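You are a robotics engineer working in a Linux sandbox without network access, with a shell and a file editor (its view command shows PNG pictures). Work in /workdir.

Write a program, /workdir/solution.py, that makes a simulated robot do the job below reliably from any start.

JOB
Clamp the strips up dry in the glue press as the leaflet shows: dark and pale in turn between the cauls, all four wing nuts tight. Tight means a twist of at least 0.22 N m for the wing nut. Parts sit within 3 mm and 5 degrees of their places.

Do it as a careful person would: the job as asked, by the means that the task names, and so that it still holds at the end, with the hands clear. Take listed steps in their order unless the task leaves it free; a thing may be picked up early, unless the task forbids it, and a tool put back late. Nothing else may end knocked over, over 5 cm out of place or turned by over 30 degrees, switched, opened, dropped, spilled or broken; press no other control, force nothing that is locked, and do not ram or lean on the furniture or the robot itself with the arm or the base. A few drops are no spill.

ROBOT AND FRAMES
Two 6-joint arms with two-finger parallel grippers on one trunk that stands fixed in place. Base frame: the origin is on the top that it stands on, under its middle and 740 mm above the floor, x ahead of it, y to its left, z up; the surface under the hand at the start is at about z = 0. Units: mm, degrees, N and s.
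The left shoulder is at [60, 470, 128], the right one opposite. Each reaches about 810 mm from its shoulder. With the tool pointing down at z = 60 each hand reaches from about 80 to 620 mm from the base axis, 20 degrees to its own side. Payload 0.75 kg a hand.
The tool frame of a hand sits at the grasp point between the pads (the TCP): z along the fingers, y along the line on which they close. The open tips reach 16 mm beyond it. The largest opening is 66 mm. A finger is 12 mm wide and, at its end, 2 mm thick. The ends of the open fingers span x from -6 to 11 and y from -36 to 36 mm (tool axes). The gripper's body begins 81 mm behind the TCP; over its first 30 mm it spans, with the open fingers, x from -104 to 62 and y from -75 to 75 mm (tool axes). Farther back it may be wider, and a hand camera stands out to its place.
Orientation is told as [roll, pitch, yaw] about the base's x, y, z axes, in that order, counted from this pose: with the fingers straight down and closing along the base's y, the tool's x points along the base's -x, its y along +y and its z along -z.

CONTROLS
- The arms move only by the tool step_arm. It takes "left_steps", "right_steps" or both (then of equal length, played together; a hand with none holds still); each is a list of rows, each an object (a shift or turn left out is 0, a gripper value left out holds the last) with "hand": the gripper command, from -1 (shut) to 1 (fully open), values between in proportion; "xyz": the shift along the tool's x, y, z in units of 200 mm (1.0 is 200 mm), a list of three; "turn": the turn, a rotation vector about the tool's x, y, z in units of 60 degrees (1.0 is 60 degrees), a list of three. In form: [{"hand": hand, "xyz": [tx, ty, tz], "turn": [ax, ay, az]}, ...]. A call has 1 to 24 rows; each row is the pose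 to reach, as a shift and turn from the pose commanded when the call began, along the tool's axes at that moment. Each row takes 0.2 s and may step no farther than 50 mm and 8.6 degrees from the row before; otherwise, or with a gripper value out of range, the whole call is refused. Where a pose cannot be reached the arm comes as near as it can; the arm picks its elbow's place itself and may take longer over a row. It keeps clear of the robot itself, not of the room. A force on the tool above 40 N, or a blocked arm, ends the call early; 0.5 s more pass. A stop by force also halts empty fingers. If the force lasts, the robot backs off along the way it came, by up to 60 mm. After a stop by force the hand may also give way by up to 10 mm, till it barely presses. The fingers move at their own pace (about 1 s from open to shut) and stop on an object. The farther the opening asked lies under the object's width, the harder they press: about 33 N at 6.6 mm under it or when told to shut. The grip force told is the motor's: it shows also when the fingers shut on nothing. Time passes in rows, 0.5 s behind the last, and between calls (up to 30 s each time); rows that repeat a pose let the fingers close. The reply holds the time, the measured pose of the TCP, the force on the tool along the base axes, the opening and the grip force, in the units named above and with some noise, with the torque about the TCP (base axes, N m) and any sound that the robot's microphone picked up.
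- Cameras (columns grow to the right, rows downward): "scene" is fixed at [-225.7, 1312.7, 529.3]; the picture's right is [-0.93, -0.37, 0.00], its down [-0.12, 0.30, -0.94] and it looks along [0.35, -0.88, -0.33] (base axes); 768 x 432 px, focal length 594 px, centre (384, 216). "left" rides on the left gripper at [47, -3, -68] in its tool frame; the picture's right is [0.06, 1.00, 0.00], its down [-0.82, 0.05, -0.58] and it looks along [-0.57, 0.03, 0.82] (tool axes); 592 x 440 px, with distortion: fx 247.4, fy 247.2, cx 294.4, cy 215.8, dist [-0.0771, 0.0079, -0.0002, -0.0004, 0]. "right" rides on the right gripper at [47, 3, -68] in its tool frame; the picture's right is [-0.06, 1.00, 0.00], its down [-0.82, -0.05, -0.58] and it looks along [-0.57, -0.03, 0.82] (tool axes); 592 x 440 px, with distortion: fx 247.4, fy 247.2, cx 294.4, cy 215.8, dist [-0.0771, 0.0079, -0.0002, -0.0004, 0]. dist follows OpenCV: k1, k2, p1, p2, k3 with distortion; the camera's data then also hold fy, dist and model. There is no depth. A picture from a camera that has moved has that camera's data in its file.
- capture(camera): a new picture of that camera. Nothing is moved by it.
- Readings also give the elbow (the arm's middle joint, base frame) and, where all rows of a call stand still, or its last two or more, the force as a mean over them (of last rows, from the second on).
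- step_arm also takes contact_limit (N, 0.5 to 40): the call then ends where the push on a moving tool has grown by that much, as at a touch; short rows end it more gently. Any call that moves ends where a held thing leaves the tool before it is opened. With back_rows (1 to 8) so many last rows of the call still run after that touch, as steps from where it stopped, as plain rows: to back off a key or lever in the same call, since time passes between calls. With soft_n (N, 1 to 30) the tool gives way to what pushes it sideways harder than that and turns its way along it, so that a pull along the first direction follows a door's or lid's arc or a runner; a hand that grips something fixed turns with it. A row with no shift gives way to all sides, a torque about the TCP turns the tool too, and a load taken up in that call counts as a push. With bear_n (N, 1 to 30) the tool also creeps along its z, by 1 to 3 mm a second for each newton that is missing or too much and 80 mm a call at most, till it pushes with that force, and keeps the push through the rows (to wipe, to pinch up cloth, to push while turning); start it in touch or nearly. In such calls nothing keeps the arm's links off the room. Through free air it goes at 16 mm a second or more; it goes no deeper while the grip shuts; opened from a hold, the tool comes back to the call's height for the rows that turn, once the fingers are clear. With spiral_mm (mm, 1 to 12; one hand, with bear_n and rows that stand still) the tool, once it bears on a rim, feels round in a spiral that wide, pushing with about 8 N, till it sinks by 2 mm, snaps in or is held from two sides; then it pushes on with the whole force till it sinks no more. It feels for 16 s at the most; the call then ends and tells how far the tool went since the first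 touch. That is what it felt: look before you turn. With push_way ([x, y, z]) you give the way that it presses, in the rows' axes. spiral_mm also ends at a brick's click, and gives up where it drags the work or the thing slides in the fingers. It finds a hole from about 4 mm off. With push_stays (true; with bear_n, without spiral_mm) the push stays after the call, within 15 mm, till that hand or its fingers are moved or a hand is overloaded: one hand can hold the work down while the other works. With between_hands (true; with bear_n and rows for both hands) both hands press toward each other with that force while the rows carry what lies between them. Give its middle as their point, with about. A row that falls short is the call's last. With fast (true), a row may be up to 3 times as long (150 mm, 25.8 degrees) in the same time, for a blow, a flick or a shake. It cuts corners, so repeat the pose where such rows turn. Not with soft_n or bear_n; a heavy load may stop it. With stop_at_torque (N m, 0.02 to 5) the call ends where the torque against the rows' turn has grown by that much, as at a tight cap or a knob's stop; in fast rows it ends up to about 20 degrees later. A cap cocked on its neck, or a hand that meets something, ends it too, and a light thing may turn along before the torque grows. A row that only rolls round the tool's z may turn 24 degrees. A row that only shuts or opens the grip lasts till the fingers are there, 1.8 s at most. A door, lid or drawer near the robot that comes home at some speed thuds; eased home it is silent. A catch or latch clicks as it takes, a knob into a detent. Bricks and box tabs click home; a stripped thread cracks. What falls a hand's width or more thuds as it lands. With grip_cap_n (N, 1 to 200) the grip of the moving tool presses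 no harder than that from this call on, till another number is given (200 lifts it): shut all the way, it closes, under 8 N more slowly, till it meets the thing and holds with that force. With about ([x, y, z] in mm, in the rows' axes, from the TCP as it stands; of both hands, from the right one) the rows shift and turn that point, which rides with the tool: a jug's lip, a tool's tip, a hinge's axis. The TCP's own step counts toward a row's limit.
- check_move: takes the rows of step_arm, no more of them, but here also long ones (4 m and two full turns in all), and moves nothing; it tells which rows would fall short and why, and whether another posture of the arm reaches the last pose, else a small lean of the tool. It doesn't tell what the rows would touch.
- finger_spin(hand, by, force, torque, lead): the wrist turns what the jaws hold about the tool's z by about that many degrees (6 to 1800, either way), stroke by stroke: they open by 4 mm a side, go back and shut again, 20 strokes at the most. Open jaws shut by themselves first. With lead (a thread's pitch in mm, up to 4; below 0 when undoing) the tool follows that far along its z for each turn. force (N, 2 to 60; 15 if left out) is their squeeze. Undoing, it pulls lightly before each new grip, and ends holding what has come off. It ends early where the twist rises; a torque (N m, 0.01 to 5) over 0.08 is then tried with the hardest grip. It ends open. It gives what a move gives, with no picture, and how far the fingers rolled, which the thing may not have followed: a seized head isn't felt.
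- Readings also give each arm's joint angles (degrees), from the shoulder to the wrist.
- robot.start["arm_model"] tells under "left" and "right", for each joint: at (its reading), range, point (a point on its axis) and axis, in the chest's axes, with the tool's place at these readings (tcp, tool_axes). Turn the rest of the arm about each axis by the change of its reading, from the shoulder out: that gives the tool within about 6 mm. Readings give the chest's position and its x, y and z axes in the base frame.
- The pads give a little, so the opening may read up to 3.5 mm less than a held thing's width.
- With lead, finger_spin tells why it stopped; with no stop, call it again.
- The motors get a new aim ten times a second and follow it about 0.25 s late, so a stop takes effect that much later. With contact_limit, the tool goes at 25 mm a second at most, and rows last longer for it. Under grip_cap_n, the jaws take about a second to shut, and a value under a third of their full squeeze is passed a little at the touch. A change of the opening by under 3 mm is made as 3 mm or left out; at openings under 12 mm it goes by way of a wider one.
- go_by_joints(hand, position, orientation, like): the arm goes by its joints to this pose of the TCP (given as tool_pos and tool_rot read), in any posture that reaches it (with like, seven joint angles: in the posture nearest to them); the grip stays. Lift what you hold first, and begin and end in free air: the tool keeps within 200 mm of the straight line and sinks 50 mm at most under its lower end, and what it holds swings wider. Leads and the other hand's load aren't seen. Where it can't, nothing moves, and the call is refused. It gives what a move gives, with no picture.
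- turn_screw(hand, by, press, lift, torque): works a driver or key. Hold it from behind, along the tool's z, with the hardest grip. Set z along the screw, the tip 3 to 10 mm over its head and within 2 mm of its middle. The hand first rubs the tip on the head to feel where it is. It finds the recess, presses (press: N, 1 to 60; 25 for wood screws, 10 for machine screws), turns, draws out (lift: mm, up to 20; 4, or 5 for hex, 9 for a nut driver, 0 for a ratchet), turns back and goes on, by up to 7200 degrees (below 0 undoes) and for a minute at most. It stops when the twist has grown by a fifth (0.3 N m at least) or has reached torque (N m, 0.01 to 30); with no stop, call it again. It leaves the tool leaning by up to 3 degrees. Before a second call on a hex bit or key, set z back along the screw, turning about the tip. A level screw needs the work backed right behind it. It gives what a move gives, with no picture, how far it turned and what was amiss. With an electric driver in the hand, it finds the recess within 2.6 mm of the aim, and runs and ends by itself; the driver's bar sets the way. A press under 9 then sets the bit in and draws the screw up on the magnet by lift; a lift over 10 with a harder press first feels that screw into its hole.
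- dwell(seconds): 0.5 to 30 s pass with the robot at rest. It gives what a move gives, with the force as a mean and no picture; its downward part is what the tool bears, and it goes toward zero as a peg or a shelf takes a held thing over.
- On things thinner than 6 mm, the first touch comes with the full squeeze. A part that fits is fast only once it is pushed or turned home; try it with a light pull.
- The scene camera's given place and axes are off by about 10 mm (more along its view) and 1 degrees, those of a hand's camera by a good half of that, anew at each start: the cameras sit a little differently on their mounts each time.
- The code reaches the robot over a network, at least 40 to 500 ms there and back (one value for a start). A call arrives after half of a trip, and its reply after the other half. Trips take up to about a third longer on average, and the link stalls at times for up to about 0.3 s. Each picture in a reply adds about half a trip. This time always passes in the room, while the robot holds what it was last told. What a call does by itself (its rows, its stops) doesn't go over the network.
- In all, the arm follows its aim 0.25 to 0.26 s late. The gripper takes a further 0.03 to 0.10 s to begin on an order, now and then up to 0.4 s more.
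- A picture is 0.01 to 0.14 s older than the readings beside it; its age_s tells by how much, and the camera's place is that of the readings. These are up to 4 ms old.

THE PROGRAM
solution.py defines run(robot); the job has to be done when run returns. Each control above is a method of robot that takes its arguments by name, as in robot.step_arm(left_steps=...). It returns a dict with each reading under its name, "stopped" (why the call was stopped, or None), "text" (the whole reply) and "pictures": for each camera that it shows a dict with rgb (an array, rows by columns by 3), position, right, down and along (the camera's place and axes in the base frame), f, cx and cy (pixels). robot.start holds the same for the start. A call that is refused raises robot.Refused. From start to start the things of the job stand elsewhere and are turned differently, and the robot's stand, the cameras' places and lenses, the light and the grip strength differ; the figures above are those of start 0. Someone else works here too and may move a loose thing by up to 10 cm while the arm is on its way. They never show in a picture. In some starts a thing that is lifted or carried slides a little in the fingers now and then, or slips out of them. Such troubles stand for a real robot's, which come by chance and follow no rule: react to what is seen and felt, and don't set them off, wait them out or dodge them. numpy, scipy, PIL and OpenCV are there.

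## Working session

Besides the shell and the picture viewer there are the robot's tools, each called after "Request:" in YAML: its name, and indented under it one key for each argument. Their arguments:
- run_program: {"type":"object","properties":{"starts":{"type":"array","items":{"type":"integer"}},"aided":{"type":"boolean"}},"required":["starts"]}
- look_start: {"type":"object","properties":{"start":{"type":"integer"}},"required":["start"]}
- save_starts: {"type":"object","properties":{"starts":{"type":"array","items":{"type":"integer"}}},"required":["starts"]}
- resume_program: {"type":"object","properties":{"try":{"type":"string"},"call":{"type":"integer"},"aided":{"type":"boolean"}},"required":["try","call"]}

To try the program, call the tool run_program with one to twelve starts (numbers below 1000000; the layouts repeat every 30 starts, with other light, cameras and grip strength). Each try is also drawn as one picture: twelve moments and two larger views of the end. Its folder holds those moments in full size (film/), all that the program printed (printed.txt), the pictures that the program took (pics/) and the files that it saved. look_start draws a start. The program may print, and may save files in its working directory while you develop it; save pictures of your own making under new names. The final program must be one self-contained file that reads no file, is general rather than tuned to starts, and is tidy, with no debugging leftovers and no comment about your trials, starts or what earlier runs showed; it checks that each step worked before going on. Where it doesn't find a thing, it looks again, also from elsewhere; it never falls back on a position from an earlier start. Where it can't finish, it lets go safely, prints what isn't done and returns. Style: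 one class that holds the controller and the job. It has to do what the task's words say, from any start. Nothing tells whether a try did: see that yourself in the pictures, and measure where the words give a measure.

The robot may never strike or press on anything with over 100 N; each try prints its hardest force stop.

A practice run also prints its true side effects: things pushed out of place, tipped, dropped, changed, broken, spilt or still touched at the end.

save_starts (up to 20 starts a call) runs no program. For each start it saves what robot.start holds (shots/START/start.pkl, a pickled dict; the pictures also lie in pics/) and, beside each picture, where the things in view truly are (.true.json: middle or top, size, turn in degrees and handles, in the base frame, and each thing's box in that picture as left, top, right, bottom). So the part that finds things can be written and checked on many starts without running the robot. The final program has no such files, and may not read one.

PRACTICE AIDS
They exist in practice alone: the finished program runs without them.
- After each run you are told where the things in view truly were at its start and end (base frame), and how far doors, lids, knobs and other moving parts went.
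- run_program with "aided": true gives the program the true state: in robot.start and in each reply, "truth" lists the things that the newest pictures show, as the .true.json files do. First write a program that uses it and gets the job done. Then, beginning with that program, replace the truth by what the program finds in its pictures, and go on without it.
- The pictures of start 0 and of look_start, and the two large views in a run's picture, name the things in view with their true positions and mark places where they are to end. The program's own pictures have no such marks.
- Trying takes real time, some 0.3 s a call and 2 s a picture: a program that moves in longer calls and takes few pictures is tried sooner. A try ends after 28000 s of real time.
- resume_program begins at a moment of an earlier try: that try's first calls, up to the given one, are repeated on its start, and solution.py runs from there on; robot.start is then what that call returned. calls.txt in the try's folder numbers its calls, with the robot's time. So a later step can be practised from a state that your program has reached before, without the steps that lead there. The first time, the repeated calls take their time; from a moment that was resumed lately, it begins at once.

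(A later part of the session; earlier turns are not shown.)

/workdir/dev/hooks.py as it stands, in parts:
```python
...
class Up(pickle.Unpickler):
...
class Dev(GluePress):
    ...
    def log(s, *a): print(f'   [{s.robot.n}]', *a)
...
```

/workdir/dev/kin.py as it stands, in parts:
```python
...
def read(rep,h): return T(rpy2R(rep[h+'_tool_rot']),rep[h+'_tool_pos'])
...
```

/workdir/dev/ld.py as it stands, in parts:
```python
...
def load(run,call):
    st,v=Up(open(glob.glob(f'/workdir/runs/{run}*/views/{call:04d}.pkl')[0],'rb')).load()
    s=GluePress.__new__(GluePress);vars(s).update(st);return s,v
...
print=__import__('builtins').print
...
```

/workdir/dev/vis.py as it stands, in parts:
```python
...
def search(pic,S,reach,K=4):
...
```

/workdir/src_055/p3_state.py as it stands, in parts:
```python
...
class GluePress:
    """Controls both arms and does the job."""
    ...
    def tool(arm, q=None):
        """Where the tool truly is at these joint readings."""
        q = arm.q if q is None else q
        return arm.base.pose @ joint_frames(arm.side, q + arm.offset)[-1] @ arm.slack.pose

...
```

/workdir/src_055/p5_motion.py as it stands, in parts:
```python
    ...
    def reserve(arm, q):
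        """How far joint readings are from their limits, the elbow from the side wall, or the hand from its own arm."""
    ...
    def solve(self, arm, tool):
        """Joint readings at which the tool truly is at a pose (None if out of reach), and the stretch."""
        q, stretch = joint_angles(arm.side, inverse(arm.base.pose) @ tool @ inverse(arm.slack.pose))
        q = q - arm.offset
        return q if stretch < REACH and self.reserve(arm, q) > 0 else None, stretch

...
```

```bash
cd /workdir; for s in 28 29; do echo == $s; grep -v -e identify -e settle runs/056_start$s/log.txt | cut -c1-170 | awk '/stage 12/{f=1} /stage 14/{f=0} f' | grep -v "held" | head -60; done
```

```text
== 28
== stage 12 persist ['lay_batten', 64] call 416 wall 780 cpu 149
   [416] plan cross batten: right cost 12.8 gap 4.8 fall 0 open 39 | at [ 405. -121.   17.] lean 15 q6 117 str 470 -> at [248.  14. 129.] lean 15 q6 -99 str 538 (4.5s)
   [419] see cross batten: ok 0.86 n174 twist [-0.59  0.   -0.48  0.06 -0.12  0.02]
   [421] see cross batten: ok 0.86 n191 twist [-0.04 -0.17 -0.23 -0.08 -0.05  0.02]
   [425] grip 27.0 force 21.8
   [443] poke True off [-0.48 -0.09 -4.75] lean 0.5
   [448] see cross batten: ok 0.82 n199 twist [-0.44 -0.7  -0.5  -0.4  -0.16 -0.04]
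   [448] seated cross batten [ -0.43  63.32 119.49] lean 0.4
== stage 13 persist ['lay_batten', -64] call 448 wall 861 cpu 161
   [448] plan cross batten: none (0.3s)
   [448] plan cross batten: left cost 0.4 gap 6.0 fall 0 open 39 | at [529. 229.  20.] lean 0 q6 -40 str 535 -> at [354. 399.  20.] lean 0 q6 6 str 315 (0.9s)
   [452] see cross batten: ok 0.87 n214 twist [-0.26 -0.1  -0.26 -0.19 -0.02  0.05]
   [454] see cross batten: ok 0.86 n253 twist [ 0.12 -0.06 -0.01 -0.16 -0.03 -0.03]
   [459] grip 27.0 force 22.0
   [469] see cross batten: ok 0.86 n219 twist [ 0.31  0.6   0.21 -0.08 -0.3  -0.18]
   [469] plan cross batten: none (0.3s)
   [469] plan cross batten: left cost 0.0 gap 6.0 fall 0 open 39 | at [359. 399.  17.] lean 24 q6 4 str 393 -> at [357. 305.  18.] lean 24 q6 -6 str 425 (0.4s)
   [471] see cross batten: ok 0.86 n208 twist [ 0.   -0.12 -0.26 -0.07 -0.1   0.02]
   [473] see cross batten: ok 0.86 n250 twist [ 0.02  0.25  0.26 -0.07 -0.07  0.01]
   [477] grip 27.0 force 22.2
   [487] see cross batten: ok 0.86 n220 twist [-0.14  0.05 -0.23 -0.05  0.01 -0.22]
   [487] plan cross batten: none (0.3s)
   [487] plan cross batten: left cost 0.2 gap 6.0 fall 0 open 39 | at [353. 308.  20.] lean 0 q6 -9 str 346 -> at [353. 428.  20.] lean 0 q6 -30 str 309 (0.6s)
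   [489] see cross batten: ok 0.87 n219 twist [ 0.28 -0.2  -0.07 -0.07 -0.05 -0.01]
   [491] see cross batten: ok 0.86 n251 twist [-0.2   0.19 -0.04 -0.01  0.01 -0.  ]
   [496] grip 27.0 force 22.0
   [506] see cross batten: ok 0.87 n222 twist [ 0.07  1.86 -0.14 -0.06 -0.   -0.16]
   [506] plan cross batten: none (0.5s)
   [506] plan cross batten: left cost 0.3 gap 6.0 fall 0 open 39 | at [357. 427.  18.] lean 24 q6 -18 str 378 -> at [358. 313.  18.] lean 24 q6 33 str 399 (0.9s)
   [508] see cross batten: ok 0.87 n207 twist [ 0.05 -0.08 -0.07 -0.05 -0.    0.01]
   [510] see cross batten: ok 0.86 n251 twist [-0.22  0.2   0.13 -0.05  0.   -0.  ]
   [516] grip 27.0 force 21.5
   [527] see cross batten: ok 0.86 n221 twist [-1.22 -0.05 -0.25 -0.08  0.    0.01]
   [527] plan cross batten: none (0.5s)
   [527] plan cross batten: left cost 0.3 gap 6.0 fall 0 open 39 | at [352. 311.  20.] lean 0 q6 51 str 343 -> at [354. 432.  20.] lean 0 q6 30 str 308 (1.3s)
   [529] see cross batten: ok 0.87 n216 twist [ 0.39  0.05 -0.19  0.   -0.14 -0.03]
   [531] see cross batten: ok 0.86 n250 twist [-0.09  0.09  0.16 -0.   -0.05 -0.02]
   [535] grip 27.0 force 22.2
   [545] see cross batten: ok 0.87 n221 twist [-1.06  0.62 -0.22 -0.   -0.13 -0.16]
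   [545] plan cross batten: none (0.5s)
   [545] plan cross batten: left cost 0.2 gap 6.0 fall 0 open 39 | at [358. 434.  16.] lean 36 q6 16 str 409 -> at [420. 339.  16.] lean 36 q6 8 str 500 (0.8s)
   [547] see cross batten: ok 0.86 n206 twist [-0.3  -0.09 -0.12 -0.08  0.06  0.03]
   [549] see cross batten: ok 0.86 n250 twist [-0.   -0.05 -0.02 -0.15  0.13  0.01]
   [553] grip 27.0 force 21.7
   [563] see cross batten: ok 0.86 n211 twist [-0.3  -0.46 -0.34 -0.05  0.19 -0.1 ]
   [563] plan cross batten: none (0.4s)
   [563] plan cross batten: left cost 0.6 gap 6.0 fall 0 open 39 | at [414. 339.  20.] lean 0 q6 12 str 387 -> at [352. 426.  20.] lean 0 q6 -60 str 308 (0.6s)
   [565] see cross batten: ok 0.87 n217 twist [ 0.53  0.16 -0.33 -0.05 -0.05 -0.08]
   [567] see cross batten: ok 0.86 n250 twist [-0.11  0.07  0.2   0.   -0.05  0.02]
   [571] grip 27.0 force 22.7
Trying again, as the left arm was stopped.
   [572] recover
   [575] find_again cross batten [410.03 340.44  41.79]
found cross batten 581 moved [ -0.95  -1.7  -34.04] lean 2 placed False
   [581] plan cross batten: none (0.3s)
   [581] plan cross batten: left cost 0.8 gap 6.0 fall 0 open 39 | at [408. 339.  20.] lean 24 q6 31 str 303 -> at [349. 429.  21.] lean 24 q6 69 str 238 (0.6s)
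   [584] see cross batten: ok 0.86 n190 twist [ 0.3   0.19  0.12 -0.28 -0.4  -0.12]
   [586] see cross batten: ok 0.86 n228 twist [-0.25 -0.22  0.27 -0.48  0.08  0.01]
   [592] grip 27.0 force 21.5
   [603] see cross batten: ok 0.86 n208 twist [ 0.98 -0.54 -0.3  -0.32 -0.57  0.04]
== 29
== stage 12 persist ['lay_batten', 64] call 371 wall 782 cpu 144
   [371] plan cross batten: none (4.3s)
   [371] plan cross batten: right cost 9.7 gap 4.8 fall 4 open 39 | at [ 354. -157.   17.] lean 15 q6 -32 str 478 -> at [246. -37. 129.] lean 15 q6 59 str 530 (14.0s)
   [374] see cross batten: ok 0.86 n231 twist [-0.22  0.04 -0.33  0.21  0.06  0.03]
   [376] see cross batten: ok 0.85 n277 twist [-0.   -0.01 -0.04  0.19  0.07  0.02]
   [380] grip 26.7 force 33.4
   [395] poke True off [-0.09 -0.23 -7.57] lean 0.6
   [400] see cross batten: ok 0.77 n197 twist [ 0.33  1.29 -0.62 -0.82 -0.1  -0.01]
   [400] seated cross batten [  0.32  65.24 119.4 ] lean 0.8
== stage 13 persist ['lay_batten', -64] call 400 wall 912 cpu 170
   [400] plan cross batten: none (3.0s)
   [403] see cross batten: ok 0.86 n128 twist [-0.43 -0.19 -0.07 -0.08  0.08  0.01]
   [405] bear t: 943.7 left_tool_pos: [319.1, 464.9, 282.3] left_tool_rot: [2.5, -1.2, 2.0] left_wrist_force: [0.1, 0.1, -0.5] left_ft_torque: [-0.02, -0.02, 0.0] left_wi
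   [407] see cross batten: ok 0.86 n124 twist [-4.83  5.22 -0.14 -0.11  0.12  0.56]
>> slid 407 cross batten asked [15.43  0.19  0.05] got [ 5.98  5.35 -0.07] open 40
   [407] plan cross batten: none (2.7s)
   [411] see cross batten: ok 0.86 n182 twist [-0.12  0.05 -0.33 -0.14 -0.48  0.16]
   [413] bear t: 994.6 left_tool_pos: [337.9, -27.1, 31.0] left_tool_rot: [2.2, -19.1, -116.6] left_wrist_force: [-3.5, 0.4, 8.3] left_ft_torque: [0.03, 0.04, 0.09] left_
   [415] see cross batten: ok 0.86 n188 twist [-7.16 -8.39 -0.24  0.04 -0.39  0.19]
>> slid 415 cross batten asked [13.1   7.44  0.26] got [ 2.02 -3.17 -0.01] open 4
   [415] plan cross batten: none (2.5s)
   [418] see cross batten: ok 0.86 n130 twist [ 0.19  0.05  0.12 -0.07  0.14 -0.18]
   [420] bear t: 1043.8 left_tool_pos: [317.5, 463.8, 281.0] left_tool_rot: [2.5, -1.1, 1.8] left_wrist_force: [3.0, -0.5, 2.3] left_ft_torque: [0.04, -0.01, -0.03] left_
   [422] see cross batten: ok 0.85 n138 twist [-5.73  6.09  0.16 -0.03  0.15 -0.04]
>> slid 422 cross batten asked [  7.31 -13.04  -0.09] got [-0.61 -3.04  0.06] open 40
   [422] plan cross batten: none (2.5s)
   [424] see cross batten: ok 0.86 n119 twist [ 0.03  0.03 -0.03 -0.08  0.14 -0.  ]
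   [426] bear t: 1084.9 left_tool_pos: [316.4, 464.5, 281.0] left_tool_rot: [2.5, -1.2, 2.1] left_wrist_force: [0.7, 0.2, -0.5] left_ft_torque: [0.06, -0.04, -0.03] left_
   [428] see cross batten: ok 0.86 n117 twist [-7.47  6.45 -0.02  0.04  0.18  0.11]
>> slid 428 cross batten asked [12.96 -7.53  0.02] got [ 1.61  1.18 -0.  ] open 40
   [428] plan cross batten: right cost 15.4 gap 1.8 fall 0 open 39 | at [343. -77.  17.] lean 15 q6 125 str 454 -> at [ 286. -165.  129.] lean 15 q6 44 str 454 (3.6s)
   [430] see cross batten: ok 0.86 n114 twist [-0.    0.03 -0.01 -0.09  0.12 -0.02]
   [432] bear t: 1125.9 left_tool_pos: [316.2, 464.7, 281.3] left_tool_rot: [2.5, -1.2, 2.2] left_wrist_force: [0.2, -0.6, -0.5] left_ft_torque: [0.0, -0.03, -0.03] left_
   [434] see cross batten: ok 0.86 n127 twist [-5.18  7.78  0.03 -0.02  0.14  0.09]
>> slid 434 cross batten asked [  7.5  -13.02   0.01] got [ 0.08 -1.35  0.03] open 40
   [434] plan cross batten: right cost 15.0 gap 2.3 fall 0 open 39 | at [343. -78.  17.] lean 14 q6 125 str 454 -> at [ 286. -165.  129.] lean 15 q6 44 str 454 (3.8s)
   [436] see cross batten: ok 0.86 n116 twist [ 0.04 -0.04 -0.02 -0.05  0.13 -0.01]
   [438] bear t: 1167.2 left_tool_pos: [316.1, 464.7, 281.4] left_tool_rot: [2.5, -1.2, 2.2] left_wrist_force: [0.1, -0.7, 0.2] left_ft_torque: [0.0, 0.0, 0.0] left_width
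   [440] see cross batten: ok 0.86 n117 twist [-5.21  8.57 -0.03  0.05  0.15  0.01]
>> slid 440 cross batten asked [  7.46 -12.96   0.02] got [ 0.02 -0.51 -0.01] open 40
   [440] plan cross batten: right cost 14.5 gap 2.7 fall 0 open 39 | at [343. -79.  17.] lean 15 q6 125 str 454 -> at [ 286. -165.  129.] lean 15 q6 44 str 454 (4.0s)
   [442] see cross batten: ok 0.86 n166 twist [-0.19  0.13 -0.39  0.18 -0.07  0.17]
   [444] see cross batten: ok 0.86 n182 twist [-0.04 -0.09 -0.14  0.11 -0.04 -0.02]
   [452] grip 27.0 force 33.1
   [462] poke True off [ 0.28 -0.69 -3.9 ] lean 0.1
   [467] see cross batten: ok 0.83 n195 twist [-0.67 -0.49 -0.5  -0.81 -0.01  0.09]
   [467] seated cross batten [ -0.67 -64.48 119.5 ] lean 0.8
```

```bash
cd /workdir; grep -v -e settle runs/056_start26/log.txt | cut -c1-200 | awk '/stage 7 /{f=1} f' | head -60; echo; grep -n -B8 "out of reach" runs/056_start26/log.txt | cut -c1-200 | head -50
```

```text
== stage 7 persist ['stack', 'dark strip', 60.0] call 219 wall 401 cpu 66
   [219] plan dark strip: left cost 3.6 gap 4.8 fall 12 open 55 | at [200. 232.  19.] lean 20 q6 93 str 265 -> at [245. -99.  79.] lean 20 q6 -28 str 555 (1.1s)
   [222] see dark strip: ok 0.86 n181 twist [ 1.66 -0.94  0.27  0.03 -0.06 -0.1 ]
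   [224] see dark strip: ok 0.83 n194 twist [-0.07  0.03  0.04  0.02  0.1  -0.01]
   [229] grip 43.2 force 30.8
   [231] see dark strip held: ok 0.56*/0.57/0.56 n196 twist [ 0.16  0.25  0.69  0.16 -0.09 -0.04]
   [232] !! stopped in row 20 (left hand): the held thing left the tool; the commanded pose is now the measured one | []
Trying again, as the left arm was stopped.
   [232] recover
   [235] find_again dark strip [235.07 -54.93 205.97]
   [242] identify pale strip 0.59 n413 [246.33 -98.8   55.94] lean 1 roll -1 [156.5 123.   88.5]
   [242] identify green caul 0.68 n343 [291.24  80.61  16.44] lean 4 roll -2 [119. 140. 114.]
   [242] identify None 0.61 n345 [291.96  76.08  24.48] lean 9 roll -8 [119. 139. 113.]
   [242] identify dark strip 0.78 n479 [232.83 -31.92  75.1 ] lean 32 roll -0 [105.  67.  44.]
found dark strip 242 moved [  -2.23   23.01 -130.87] lean 32 placed False
   [242] plan dark strip: none (2.1s)
   [242] plan dark strip: left cost 5.6 gap 4.8 fall 28 open 55 | at [252. 340.  17.] lean 20 q6 18 str 300 -> at [246. -92.  77.] lean 20 q6 151 str 548 (1.2s)
   [245] see dark strip: ok 0.86 n253 twist [ 1.3  -0.6  -0.48  0.09 -0.42 -0.03]
   [247] see dark strip: ok 0.84 n287 twist [-0.27  0.   -0.06  0.05 -0.02  0.01]
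   [251] grip 43.2 force 31.2
   [253] see dark strip held: ok 0.58*/0.57/0.58 n305 twist [ 0.65  1.32  0.04  0.12 -0.04  0.14]
   [256] see dark strip held: ok 0.21/0.67*/0.68 n295 twist [-0.23 -0.61 -4.71  0.18 -0.51 -0.53]
   [259] see dark strip held: ok 0.68*/0.68/0.68 n293 twist [-0.02  0.06 -0.05 -0.01 -0.03  0.  ]
   [266] see dark strip held: ok 0.23/0.67*/0.65 n300 twist [ 0.01  0.21 -0.03  2.07 -0.17  0.04]
   [268] see dark strip held: ok 0.24/0.64*/0.64 n307 twist [ 0.01  0.12  0.13  2.95 -0.08 -0.05]
   [268] poke False off [ 1.2  -0.88 -4.91] lean 2.8
   [272] see pale strip: ok 0.86 n65 twist [ 1.13  0.4   0.06 -0.04  0.32 -0.33]
   [272] see guide pin: ok 0.85 n27 twist [-0.04  0.02 -0.05 -0.63 -0.32  0.  ]
   [272] see guide pin: ok 0.76 n41 twist [ 0.06 -0.05  0.03  0.41  0.29  0.01]
   [275] see dark strip held: ok 0.65*/0.65/0.65 n308 twist [-0.01 -0.09  0.   -0.01 -0.15  0.  ]
   [281] see dark strip held: ok 0.64*/0.64/0.64 n307 twist [-0.   -0.01 -0.01 -0.01 -0.04  0.01]
   [289] see dark strip held: ok 0.66*/0.66/0.66 n305 twist [ 0.01 -0.02 -0.04  0.02 -0.06  0.01]
   [289] poke True off [ 0.52  0.23 -3.61] lean 3.5
   [293] see dark strip held: ok 0.65*/0.65/0.65 n296 twist [ 0.   -0.03 -0.03  0.    0.04  0.01]
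   [293] poke True off [-0.27  0.55 -5.4 ] lean 2.1
   [299] see dark strip: NO 0.24 n163 twist [ 3.5   1.31 -0.02  0.04  0.02 -1.27]
   [299] see guide pin: ok 0.50 n32 twist [ 0.04 -0.06 -0.02  0.38  0.71 -0.  ]
   [299] see guide pin: ok 0.58 n28 twist [ 0.04  0.02 -0.04  0.16  0.4   0.  ]
   [299] see dark strip: NO 0.25 n161 twist [ 0.93  0.5   0.11  0.4   0.13 -0.28]
Trying again, as the dark strip is not seen in its place.
   [299] recover
   [301] find_again dark strip [245.38 -98.43  65.05]
   [307] identify dark strip 0.46 n317 [ 246.96 -100.51   70.  ] lean 11 roll -11 [109.   78.   60.5]
found dark strip 307 moved [ 1.58 -2.08  4.96] lean 11 placed True
   [309] see dark strip: ok 0.45 n159 twist [ 1.66 -0.79  0.11 -0.28  0.   -1.21]
   [309] see guide pin: NO 0.03 n33 twist [-0.1   0.13  0.02 -0.67 -0.73  0.  ]
   [309] see guide pin: ok 0.78 n21 twist [-0.07  0.76 -0.18 -1.05  0.03 -0.05]
   [309] see dark strip: ok 0.46 n166 twist [-0.02  1.04  1.28 -0.42 -0.   -0.02]
   [309] seated dark strip [ 3.27 -0.76 71.28] lean 12.0
== stage 8 persist ['stack', 'pale strip', 70.0] call 309 wall 683 cpu 136
   [309] plan pale strip: right cost 2.5 gap 4.8 fall 20.0 open 55 | at [ 291. -435.   17.] lean 10 q6 9 str 285 -> at [245. -94.  87.] lean 10 q6 -21 str 478 (2.7s)
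   [312] see pale strip: ok 0.87 n240 twist [ 0.59 -0.01 -0.13  0.03 -0.13  0.01]
   [314] see pale strip: ok 0.87 n262 twist [-0.02  0.2   0.07  0.01 -0.03  0.01]
   [318] grip 42.8 force 30.7
   [320] see pale strip held: ok 0.80*/0.80/0.80 n270 twist [ 0.17 -0.84  0.23 -0.05 -0.02 -0.01]
   [323] see pale strip held: ok 0.20/0.85*/0.85 n259 twist [-0.07  0.08 -5.39  0.18  0.17 -0.08]
   [325] see pale strip held: ok 0.86*/0.86/0.85 n258 twist [ 0.    0.03 -0.04  0.   -0.01  0.  ]
   [332] see pale strip held: ok 0.25/0.86*/0.86 n263 twist [ 0.02  0.21 -0.04  1.68 -0.17  0.03]
   [334] see pale strip held: ok 0.27/0.85*/0.85 n271 twist [ 0.03  0.26  0.06  2.15 -0.08 -0.03]
   [334] poke False off [ 1.14  2.21 -5.17] lean 0.7

1-== stage 1 persist ['survey'] call 0 wall 0 cpu 1
2:Trying again, as a pose is out of reach.
3-   [0] recover
4:Trying again, as a pose is out of reach.
```

```bash
cd /workdir/dev; ls ../runs/056_start26/ov | tr '\n' ' ' | cut -c1-900; cat sheet.py
```

```text
0011.jpg 0013.jpg 0015.jpg 0017.jpg 0020.jpg 0023.jpg 0025.jpg 0027.jpg 0029.jpg 0032.jpg 0034.jpg 0036.jpg 0038.jpg 0040.jpg 0043.jpg 0045.jpg 0048.jpg 0050.jpg 0052.jpg 0054.jpg 0057.jpg 0059.jpg 0061.jpg 0063.jpg 0066.jpg 0068.jpg 0070.jpg 0072.jpg 0075.jpg 0077.jpg 0081.jpg 0083.jpg 0091.jpg 0093.jpg 0096.jpg 0103.jpg 0105.jpg 0111.jpg 0114.jpg 0116.jpg 0122.jpg 0124.jpg 0126.jpg 0129.jpg 0131.jpg 0136.jpg 0139.jpg 0141.jpg 0148.jpg 0151.jpg 0153.jpg 0156.jpg 0161.jpg 0164.jpg 0166.jpg 0172.jpg 0175.jpg 0178.jpg 0184.jpg 0191.jpg 0194.jpg 0196.jpg 0204.jpg 0207.jpg 0209.jpg 0214.jpg 0219.jpg 0222.jpg 0224.jpg 0231.jpg 0238.jpg 0240.jpg 0242.jpg 0245.jpg 0247.jpg 0253.jpg 0256.jpg 0259.jpg 0266.jpg 0268.jpg 0272.jpg 0275.jpg 0281.jpg 0289.jpg 0293.jpg 0299.jpg 0303.jpg 0305.jpg 0307.jpg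 0309.jpg 0312.jpg 0314.jpg 0320.jpg 0323.jpg 0325.jpg 0332.jpg 0334.jpg 0337.jpg 0339.jpg 0342.jpg 
import sys,cv2,glob,numpy as np
# sheet.py run cols scale n1 n2 ...   (n: call number, or a-b)
run,cols,k=sys.argv[1],int(sys.argv[2]),float(sys.argv[3]);F=sorted(glob.glob(f'/workdir/runs/{run}*/ov/*.jpg'));S=[]
for a in sys.argv[4:]:
    lo,hi=(a.split('-')*2)[:2];S+=[f for f in F if int(lo)<=int(f[-8:-4])<=int(hi)]
I=[]
for f in S:
    im=cv2.resize(cv2.imread(f),None,fx=k/2,fy=k/2,interpolation=cv2.INTER_AREA);cv2.putText(im,f[-8:-4],(5,20),0,.6,(0,255,255),2);I.append(im)
while len(I)%cols:I.append(0*I[0])
cv2.imwrite('/workdir/v/m.png',np.vstack([np.hstack(I[i:i+cols]) for i in range(0,len(I),cols)]))
```

```bash
cd /workdir/dev; python3 sheet.py 056_start26 3 1 238-242; head -12 ../runs/056_start26/log.txt | cut -c1-200; head -20 ../runs/056_start26/calls.txt | cut -c1-200; grep -n "held: ok 0.2\|held: ok 0.1\|held: ok 0.3" ../runs/056_start26/log.txt | head -30 | cut -c1-150
```

```text
== stage 1 persist ['survey'] call 0 wall 0 cpu 1
Trying again, as a pose is out of reach.
   [0] recover
Trying again, as a pose is out of reach.
   [3] recover
   [77] see fingers held: ok 0.87 n136 twist [-0.11  0.14  0.07  0.22  0.   -0.19]
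left wall 690 offset [ 0.9   0.64 -0.53 -0.94 -2.64  4.57] mount [ 0.42  2.53 -0.32] base [-1.54  1.79  1.19]
right wall 691.779945414029 offset [-1.19  0.03 -0.8   1.73  1.03 -1.77] mount [-4.58  3.23 -2.18] base [-0.36 -0.32 -0.55]
leaflet [array([88.68, 22.25, -1.04])]
[('press', 246.0, -101.0, -1), ('rack', 451.0, -103.0, -1), ('pale strip', 441.0, -525.0, 86), ('green caul', 293.0, 85.0, -1), ('pale strip', 288.0, -436.0, -1), ('green caul', 287.0, -281.0, 175), (
== stage 2 persist ['set_pin', (0, 88)] call 77 wall 174 cpu 31
   [77] plan guide pin: left cost 0.8 gap 30.0 fall 0.0 open 26 | at [453.  37.  98.] lean 20 q6 -2 str 541 -> at [247. -12. 101.] lean 20 q6 -14 str 479 (0.3s)
1 0.8 s step_arm
2 1.8 s step_arm
3 3.9 s step_arm
4 4.8 s step_arm
5 7.1 s step_arm
6 8.0 s step_arm
7 9.8 s step_arm
8 13.8 s step_arm
9 16.5 s step_arm
10 20.9 s step_arm
11 21.1 s capture
12 25.3 s step_arm
13 25.5 s capture
14 29.1 s step_arm
15 29.3 s capture
16 34.8 s step_arm
17 35.0 s capture
18 41.1 s step_arm
19 42.0 s step_arm
20 42.2 s capture
94:   [207] see pale strip held: ok 0.20/0.82*/0.82 n319 twist [-0.07  0.37 -0.32 12.45  0.61 -0.82]
130:   [256] see dark strip held: ok 0.21/0.67*/0.68 n295 twist [-0.23 -0.61 -4.71  0.18 -0.51 -0.53]
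134:   [266] see dark strip held: ok 0.23/0.67*/0.65 n300 twist [ 0.01  0.21 -0.03  2.07 -0.17  0.04]
135:   [268] see dark strip held: ok 0.24/0.64*/0.64 n307 twist [ 0.01  0.12  0.13  2.95 -0.08 -0.05]
171:   [323] see pale strip held: ok 0.20/0.85*/0.85 n259 twist [-0.07  0.08 -5.39  0.18  0.17 -0.08]
175:   [332] see pale strip held: ok 0.25/0.86*/0.86 n263 twist [ 0.02  0.21 -0.04  1.68 -0.17  0.03]
176:   [334] see pale strip held: ok 0.27/0.85*/0.85 n271 twist [ 0.03  0.26  0.06  2.15 -0.08 -0.03]
185:   [347] see pale strip held: ok 0.26/0.85*/0.84 n279 twist [ 0.01  0.1   0.03  2.31 -0.19  0.02]
186:   [349] see pale strip held: ok 0.29/0.85*/0.84 n290 twist [ 0.01  0.26  0.2   2.73 -0.36  0.04]
195:   [360] see pale strip held: ok 0.26/0.84*/0.84 n300 twist [ 0.   -0.04  0.08  2.45 -0.25  0.  ]
196:   [362] see pale strip held: ok 0.26/0.83*/0.83 n312 twist [ 0.03  0.3   0.15  3.06 -0.28  0.05]
215:   [392] see pale strip held: ok 0.27/0.84*/0.84 n316 twist [ 0.02  0.13  0.06  1.64 -0.09  0.04]
216:   [394] see pale strip held: ok 0.25/0.84*/0.84 n326 twist [ 0.02  0.2   0.13  2.95 -0.38  0.06]
225:   [406] see pale strip held: ok 0.39/0.84*/0.83 n327 twist [ 0.01  0.04  0.01  0.85 -0.16  0.01]
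226:   [408] see pale strip held: ok 0.25/0.82*/0.82 n303 twist [ 0.01  0.16  0.2   3.05 -0.2  -0.06]
234:   [418] see pale strip held: ok 0.33/0.85*/0.84 n302 twist [-1.4  -0.06 -2.03 -0.1  -0.2   0.05]
```

View /workdir/v/m.png

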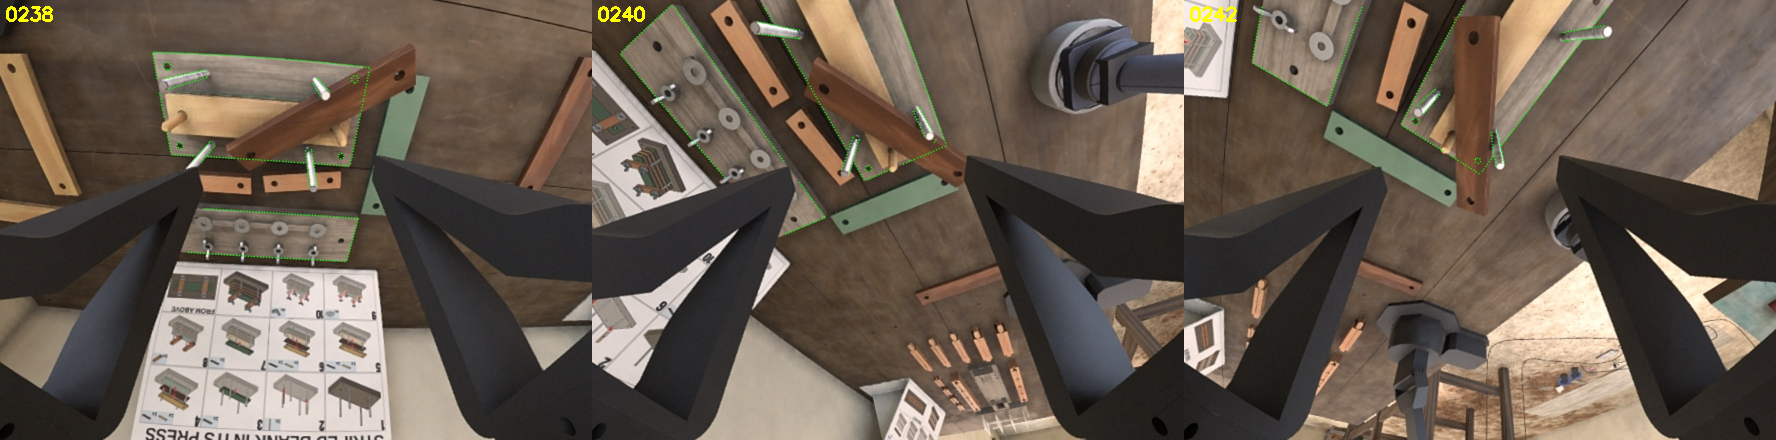

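```bash
cd /workdir/dev; cat > z2.py <<'E'
exec(open('ld.py').read())
for f in ('state_00_0.pkl','state_00_3.pkl'):
    st=Up(open('/workdir/runs/056_start26/'+f,'rb')).load()
    s=GluePress.__new__(GluePress);vars(s).update(st)
    for a in s.arms: print(f,a.name,a.q,s.tool(a)[:3,3],s.reserve(a,a.q),s.solve(a,s.tool(a)))
import pickle
for n in range(20):
    st=pickle.load(open(f'/workdir/shots/{n}/start.pkl','rb'))
    print(n,st['left_tool_pos'],st['left_joint angles'],st['right_tool_pos'],st['right_joint angles'])
print([ (j['range']) for j in st['arm_model']['left']['joints']] if 'joints' in st['arm_model']['left'] else st['arm_model']['left'])
E
python3 z2.py
```

```text
state_00_0.pkl left [ 62.68  41.88  15.07   0.04 123.63  62.3 ] [286.8  30.7 274.9] -1.6262648426206425 (None, 605.6142003649819)
state_00_0.pkl right [37.85 -3.37 85.06 -0.07 99.37 37.53] [ 325.  -264.4  274.4] 20.588803328799088 (array([37.85, -3.37, 85.06, -0.07, 99.37, 37.53]), 484.72986889039356)
state_00_3.pkl left [ 62.65  42.02  16.18   0.13 122.87  62.32] [287.8  28.7 268.8] -0.873312218061173 (None, 605.394649412441)
state_00_3.pkl right [ 37.86  -2.35  78.23  -0.01 104.76  37.65] [ 325.6 -263.6  303.4] 17.24048515388172 (array([ 37.86,  -2.35,  78.23,  -0.01, 104.76,  37.65]), 505.5378056205257)
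0 [302.7, 183.1, 273.8] [49.8, 4.7, 0.0, 75.4, 0.1, 101.0, 49.6] [323.1, -142.8, 273.0] [51.2, 14.3, 0.0, 62.5, 0.1, 104.4, 50.7]
1 [274.9, 89.1, 272.3] [60.6, 18.7, 0.0, 56.1, 0.0, 106.5, 60.2] [318.0, -153.5, 273.4] [50.8, 11.7, 0.0, 66.1, 0.1, 103.4, 50.4]
2 [396.1, 468.3, 267.9] [0.3, -3.3, 0.0, 86.3, -0.1, 98.2, 0.2] [326.6, -261.4, 274.7] [38.0, -2.7, 0.0, 84.2, 0.0, 99.5, 37.6]
3 [321.7, 146.9, 273.2] [51.0, 13.5, 0.0, 63.6, 0.0, 104.2, 50.7] [327.0, -131.6, 272.6] [51.7, 17.0, 0.0, 58.5, 0.0, 105.7, 51.3]
4 [268.0, 108.4, 293.4] [60.1, 15.1, 0.0, 57.3, 0.0, 108.9, 59.7] [333.0, -115.4, 272.0] [52.4, 21.4, 0.0, 51.8, 0.1, 108.1, 52.0]
5 [266.8, 111.4, 300.9] [60.0, 14.9, 0.0, 56.1, 0.1, 110.2, 59.6] [315.4, -158.2, 272.8] [50.6, 10.5, 0.0, 67.9, 0.1, 102.8, 50.2]
6 [271.9, 98.6, 302.4] [60.3, 18.6, 0.0, 50.2, 0.1, 112.4, 59.9] [273.6, -88.8, 272.7] [60.7, 18.6, 0.0, 56.1, 0.1, 106.5, 60.2]
7 [278.4, 76.4, 272.6] [61.0, 22.1, 0.0, 50.8, 0.0, 108.5, 60.5] [315.7, -157.5, 273.3] [50.7, 10.6, 0.0, 67.6, 0.1, 102.8, 50.3]
8 [332.1, 254.2, 274.0] [38.4, -0.9, 0.0, 82.4, 0.1, 99.8, 38.2] [283.1, -46.3, 272.2] [62.2, 31.8, 0.0, 34.5, 0.2, 115.0, 61.6]
9 [334.5, 252.1, 274.0] [38.4, -0.3, 0.0, 81.6, 0.0, 99.9, 38.3] [282.3, -53.4, 272.4] [61.9, 29.1, 0.0, 39.2, 0.1, 112.9, 61.4]
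10 [311.0, 168.6, 298.5] [50.2, 9.5, 0.0, 64.2, 0.1, 107.4, 49.9] [275.1, -85.5, 273.0] [60.8, 19.4, 0.0, 54.9, 0.1, 106.9, 60.4]
11 [282.6, 61.2, 272.7] [61.4, 26.6, 0.0, 43.3, 0.0, 111.3, 61.1] [324.1, -265.1, 273.9] [37.8, -3.4, 0.0, 85.3, 0.0, 99.4, 37.6]
12 [396.1, 471.4, 267.4] [-0.3, -3.3, 0.0, 86.4, 0.0, 98.1, -0.3] [323.3, -265.9, 274.3] [37.8, -3.7, 0.0, 85.5, 0.0, 99.3, 37.6]
13 [280.8, 67.8, 272.5] [61.2, 24.6, 0.0, 46.8, 0.1, 110.0, 60.8] [302.0, -183.8, 296.4] [49.7, 5.6, 0.0, 69.9, 0.2, 105.7, 49.4]
14 [319.6, 150.6, 272.9] [50.9, 12.5, 0.0, 65.1, 0.1, 103.7, 50.5] [332.2, -118.7, 272.7] [52.2, 20.5, 0.0, 53.3, 0.1, 107.5, 51.6]
15 [268.1, 108.5, 308.4] [60.0, 16.4, 0.0, 52.3, 0.1, 112.5, 59.7] [319.3, -149.5, 273.4] [51.0, 12.5, 0.0, 64.9, 0.1, 103.7, 50.6]
16 [276.5, 85.1, 272.8] [60.6, 19.7, 0.0, 54.5, 0.1, 107.0, 60.3] [295.9, -193.8, 299.2] [49.5, 3.2, 0.0, 72.4, 0.0, 105.5, 49.3]
17 [274.2, 91.3, 273.0] [60.5, 18.1, 0.0, 56.9, 0.1, 106.3, 60.2] [296.3, -192.7, 274.1] [49.6, 2.4, 0.0, 78.3, 0.0, 100.4, 49.3]
18 [324.2, 142.3, 272.9] [51.1, 14.6, 0.0, 62.0, 0.0, 104.6, 50.8] [327.7, -130.7, 272.4] [51.7, 17.4, 0.0, 58.1, 0.1, 105.9, 51.4]
19 [309.0, 173.1, 273.7] [50.0, 7.2, 0.0, 72.2, 0.1, 101.8, 49.8] [332.5, -117.5, 272.6] [52.3, 20.8, 0.0, 52.8, 0.1, 107.7, 51.9]
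{'at': [50.0, 7.2, 0.0, 72.21, 0.08, 101.81, 49.75], 'range': [[-175.0, 175.0], [-104.0, 70.0], [0.0, 0.0], [2.0, 178.0], [-175.0, 175.0], [-105.0, 126.0], [-175.0, 175.0]], 'point': [[60.0, 470.0, -48.0], [60.0, 470.0, 0.0], [60.0, 470.0, 0.0], [122.1, 396.0, 290.2], [248.5, 245.3, 327.0], [311.7, 170.0, 345.3], [310.1, 171.7, 240.6]], 'axis': [[0.0, 0.0, -1.0], [0.7661, 0.6427, 0.0], [0.0, 0.0, 0.0], [0.7661, 0.6427, 0.0], [-0.6318, 0.753, -0.1838], [0.7662, 0.6425, -0.0014], [0.0147, -0.0154, 0.9998]], 'slides': [False, False, False, False, False, False, False], 'tcp': [308.8, 173.1, 145.6], 'tool_axes': [[-0.9999, 0.0038, 0.014], [0.004, 0.9999, 0.0153], [-0.0139, 0.0154, -0.9998]]}
```

```bash
cd /workdir; grep -h identify runs/056_start27/log.txt | grep batten | cut -c1-150 | head -24; echo; grep -h identify runs/05[0-6]*/log.txt | grep -e strip -e caul | awk '$5>0.6' | cut -c1-140 | sort -k5 -n | tail -32; python3 - <<'E'
import glob,re,numpy as np
Z=[];L=[]
seat={'green caul':[34,106],'dark strip':[45,65,85],'pale strip':[55,75,95],'cross batten':[120]}
for f in glob.glob('/workdir/runs/0[45]*/log.txt'):
    if 'start26' in f: continue
    for l in open(f):
        m=re.search(r'seated (green caul|dark strip|pale strip|cross batten) \[(.*)\] lean (\S+)',l)
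        if m:
            z=float(m[2].split()[2]); dz=min((z-s for s in seat[m[1]]),key=abs); Z.append(dz);L.append(float(m[3]))
            if abs(dz)>2 or L[-1]>2.5: print(f,l.strip())
print(len(Z),np.percentile(Z,[0,1,50,99,100]),np.percentile(L,[50,90,99,100]))
E
```

```text
   [460] identify cross batten 0.63 n187 [491.63 608.59   8.71] lean 22 roll 3 [197. 156. 118.]
   [460] identify cross batten 0.65 n169 [369.38 603.59  13.14] lean 24 roll 1 [208. 167. 127.]
   [471] identify cross batten 0.71 n230 [491.83 602.6    8.25] lean 22 roll 1 [191. 151. 113.]
   [471] identify cross batten 0.70 n232 [491.14 602.4    9.35] lean 23 roll 1 [192. 152. 114.]
   [549] identify cross batten 0.65 n179 [491.64 604.38   8.4 ] lean 23 roll 4 [184. 146. 109.]
   [549] identify cross batten 0.67 n172 [369.83 604.38  11.99] lean 24 roll 4 [188. 147. 117.]
   [560] identify cross batten 0.69 n231 [491.76 602.85   7.84] lean 22 roll 0 [184. 146. 110.]
   [560] identify cross batten 0.64 n236 [483.85 600.83  22.12] lean 28 roll -5 [179. 144. 108.]
   [638] identify cross batten 0.65 n183 [491.06 604.6    9.18] lean 23 roll 5 [181. 142. 108.]
   [638] identify cross batten 0.70 n112 [ 343.68 -166.97   19.42] lean 1 roll -1 [89.  83.  72.5]
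   [638] identify cross batten 0.62 n189 [491.49 621.23   9.32] lean 22 roll 2 [179.  140.5 105.5]
   [638] identify cross batten 0.80 n380 [297.87 -35.27 120.39] lean 1 roll 0 [197. 160. 128.]

   [325] identify pale strip 0.86 n191 [282.85  -0.78  56.41] lean 1 roll -0 [196.  168.5 131. ]
   [329] identify dark strip 0.86 n446 [478.25 387.98   4.78] lean 2 roll -0 [108.5  84.   66. ]
   [368] identify green caul 0.86 n506 [171.72  90.74   5.74] lean 2 roll -0 [ 95. 126. 110.]
   [368] identify green caul 0.86 n507 [171.81  90.74   5.72] lean 2 roll 0 [ 95. 126. 110.]
   [375] identify pale strip 0.86 n507 [ 369.94 -233.      5.05] lean 5 roll -0 [173. 153. 115.]
   [379] identify pale strip 0.86 n452 [ 393.49 -213.65   24.14] lean 9 roll -3 [221. 188. 141.]
   [452] identify green caul 0.86 n531 [ 264.8  -287.81    5.89] lean 2 roll -0 [ 94. 125. 108.]
   [502] identify pale strip 0.86 n321 [ 438.21 -525.71    5.11] lean 1 roll 0 [172. 131.  86.]
   [513] identify green caul 0.86 n458 [291.41 162.06   5.3 ] lean 1 roll 0 [ 92. 120. 103.]
   [513] identify green caul 0.86 n458 [291.72 161.71   5.4 ] lean 4 roll -0 [ 93. 120. 103.]
   [513] identify green caul 0.86 n462 [291.48 162.44   6.17] lean 5 roll -0 [ 92. 119. 103.]
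   [616] identify pale strip 0.86 n324 [ 438.14 -525.68    4.82] lean 1 roll 0 [171. 128.  85.]
   [692] identify pale strip 0.86 n329 [ 438.21 -525.56    5.11] lean 0 roll 0 [163. 124.  82.]
   [768] identify pale strip 0.86 n330 [ 438.22 -525.53    4.8 ] lean 0 roll 0 [166. 127.  83.]
   [844] identify pale strip 0.86 n323 [ 438.05 -525.69    4.86] lean 1 roll 1 [166. 127.  84.]
   [198] identify pale strip 0.87 n443 [ 332.69 -286.28    4.85] lean 1 roll -1 [166.  142.5 100.5]
   [198] identify pale strip 0.87 n479 [ 358.81 -348.82    5.1 ] lean 2 roll -0 [178.  149.  104.5]
   [198] identify pale strip 0.87 n480 [ 358.82 -348.92    5.6 ] lean 2 roll -0 [178.  149.  104.5]
   [198] identify pale strip 0.87 n482 [ 358.79 -348.91    5.23] lean 2 roll 0 [177.5 149.  104.5]
   [213] identify green caul 0.87 n438 [ 212.46 -183.81    5.37] lean 3 roll 0 [ 89. 119. 105.]
   [213] identify green caul 0.87 n438 [ 212.49 -183.79    5.4 ] lean 3 roll 0 [ 89. 119. 105.]
   [375] identify pale strip 0.87 n504 [ 369.88 -232.68    4.98] lean 0 roll 0 [173. 153. 114.]
   [379] identify pale strip 0.87 n449 [ 393.21 -213.44   24.31] lean 5 roll 3 [221. 188. 142.]
   [427] identify pale strip 0.87 n61 [283.57   1.66  77.44] lean 1 roll 0 [192.5 167.  133. ]
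   [519] identify pale strip 0.87 n446 [ 318.53 -588.48    5.17] lean 0 roll -0 [171. 141.  99.]
   [519] identify pale strip 0.87 n447 [ 318.49 -588.5     5.24] lean 0 roll -0 [171. 141.  99.]
   [536] identify pale strip 0.87 n363 [ 437.87 -525.75    5.84] lean 0 roll -0 [163. 123.  80.]
   [650] identify pale strip 0.87 n365 [ 438.   -525.7     5.68] lean 0 roll -0 [167. 126.  83.]
   [726] identify pale strip 0.87 n364 [ 437.86 -525.54    5.97] lean 1 roll -0 [166. 125.  82.]
   [802] identify pale strip 0.87 n364 [ 437.84 -525.53    5.94] lean 1 roll -0 [167. 127.  83.]
   [920] identify pale strip 0.87 n332 [ 438.22 -525.54    5.22] lean 0 roll 0 [166. 127.  83.]
   [954] identify pale strip 0.87 n363 [ 437.97 -525.55    5.82] lean 0 roll -0 [165. 126.  82.]
/workdir/runs/055_start33/log.txt [241] seated pale strip [-0.52 -0.28 56.06] lean 2.7
/workdir/runs/055_start33/log.txt [305] seated pale strip [-0.9  -0.28 75.62] lean 3.5
/workdir/runs/055_start33/log.txt [333] seated dark strip [-1.76 -0.19 85.53] lean 2.8
/workdir/runs/041_start6/log.txt [292] seated pale strip [-1.96  0.06 75.67] lean 3.4
/workdir/runs/041_start6/log.txt [320] seated dark strip [-1.32 -0.17 85.76] lean 2.8
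/workdir/runs/041_start6/log.txt [353] seated pale strip [-1.96 -0.37 95.67] lean 4.2
/workdir/runs/041_start10/log.txt [383] seated dark strip [-1.89  1.58 85.68] lean 4.3
/workdir/runs/055_start66/log.txt [249] seated dark strip [-1.7   0.22 65.85] lean 3.7
/workdir/runs/055_start66/log.txt [280] seated pale strip [-1.14  0.43 75.66] lean 3.7
/workdir/runs/055_start66/log.txt [307] seated dark strip [-0.95 -0.72 85.66] lean 2.6
/workdir/runs/055_start66/log.txt [333] seated pale strip [ 0.23  1.88 95.86] lean 4.8
/workdir/runs/054_start36/log.txt [349] seated dark strip [-0.17 -0.56 66.34] lean 2.8
/workdir/runs/054_start36/log.txt [454] seated dark strip [-0.89 -0.76 86.63] lean 3.5
393 [-1.79   -1.4208 -0.2     0.9464  1.63  ] [0.9 1.6 3.7 4.8]
```

```bash
cd /workdir/dev; python3 sheet.py 056_start27 3 1 382 386 388-394 464 467
```

```text
(no output)
```

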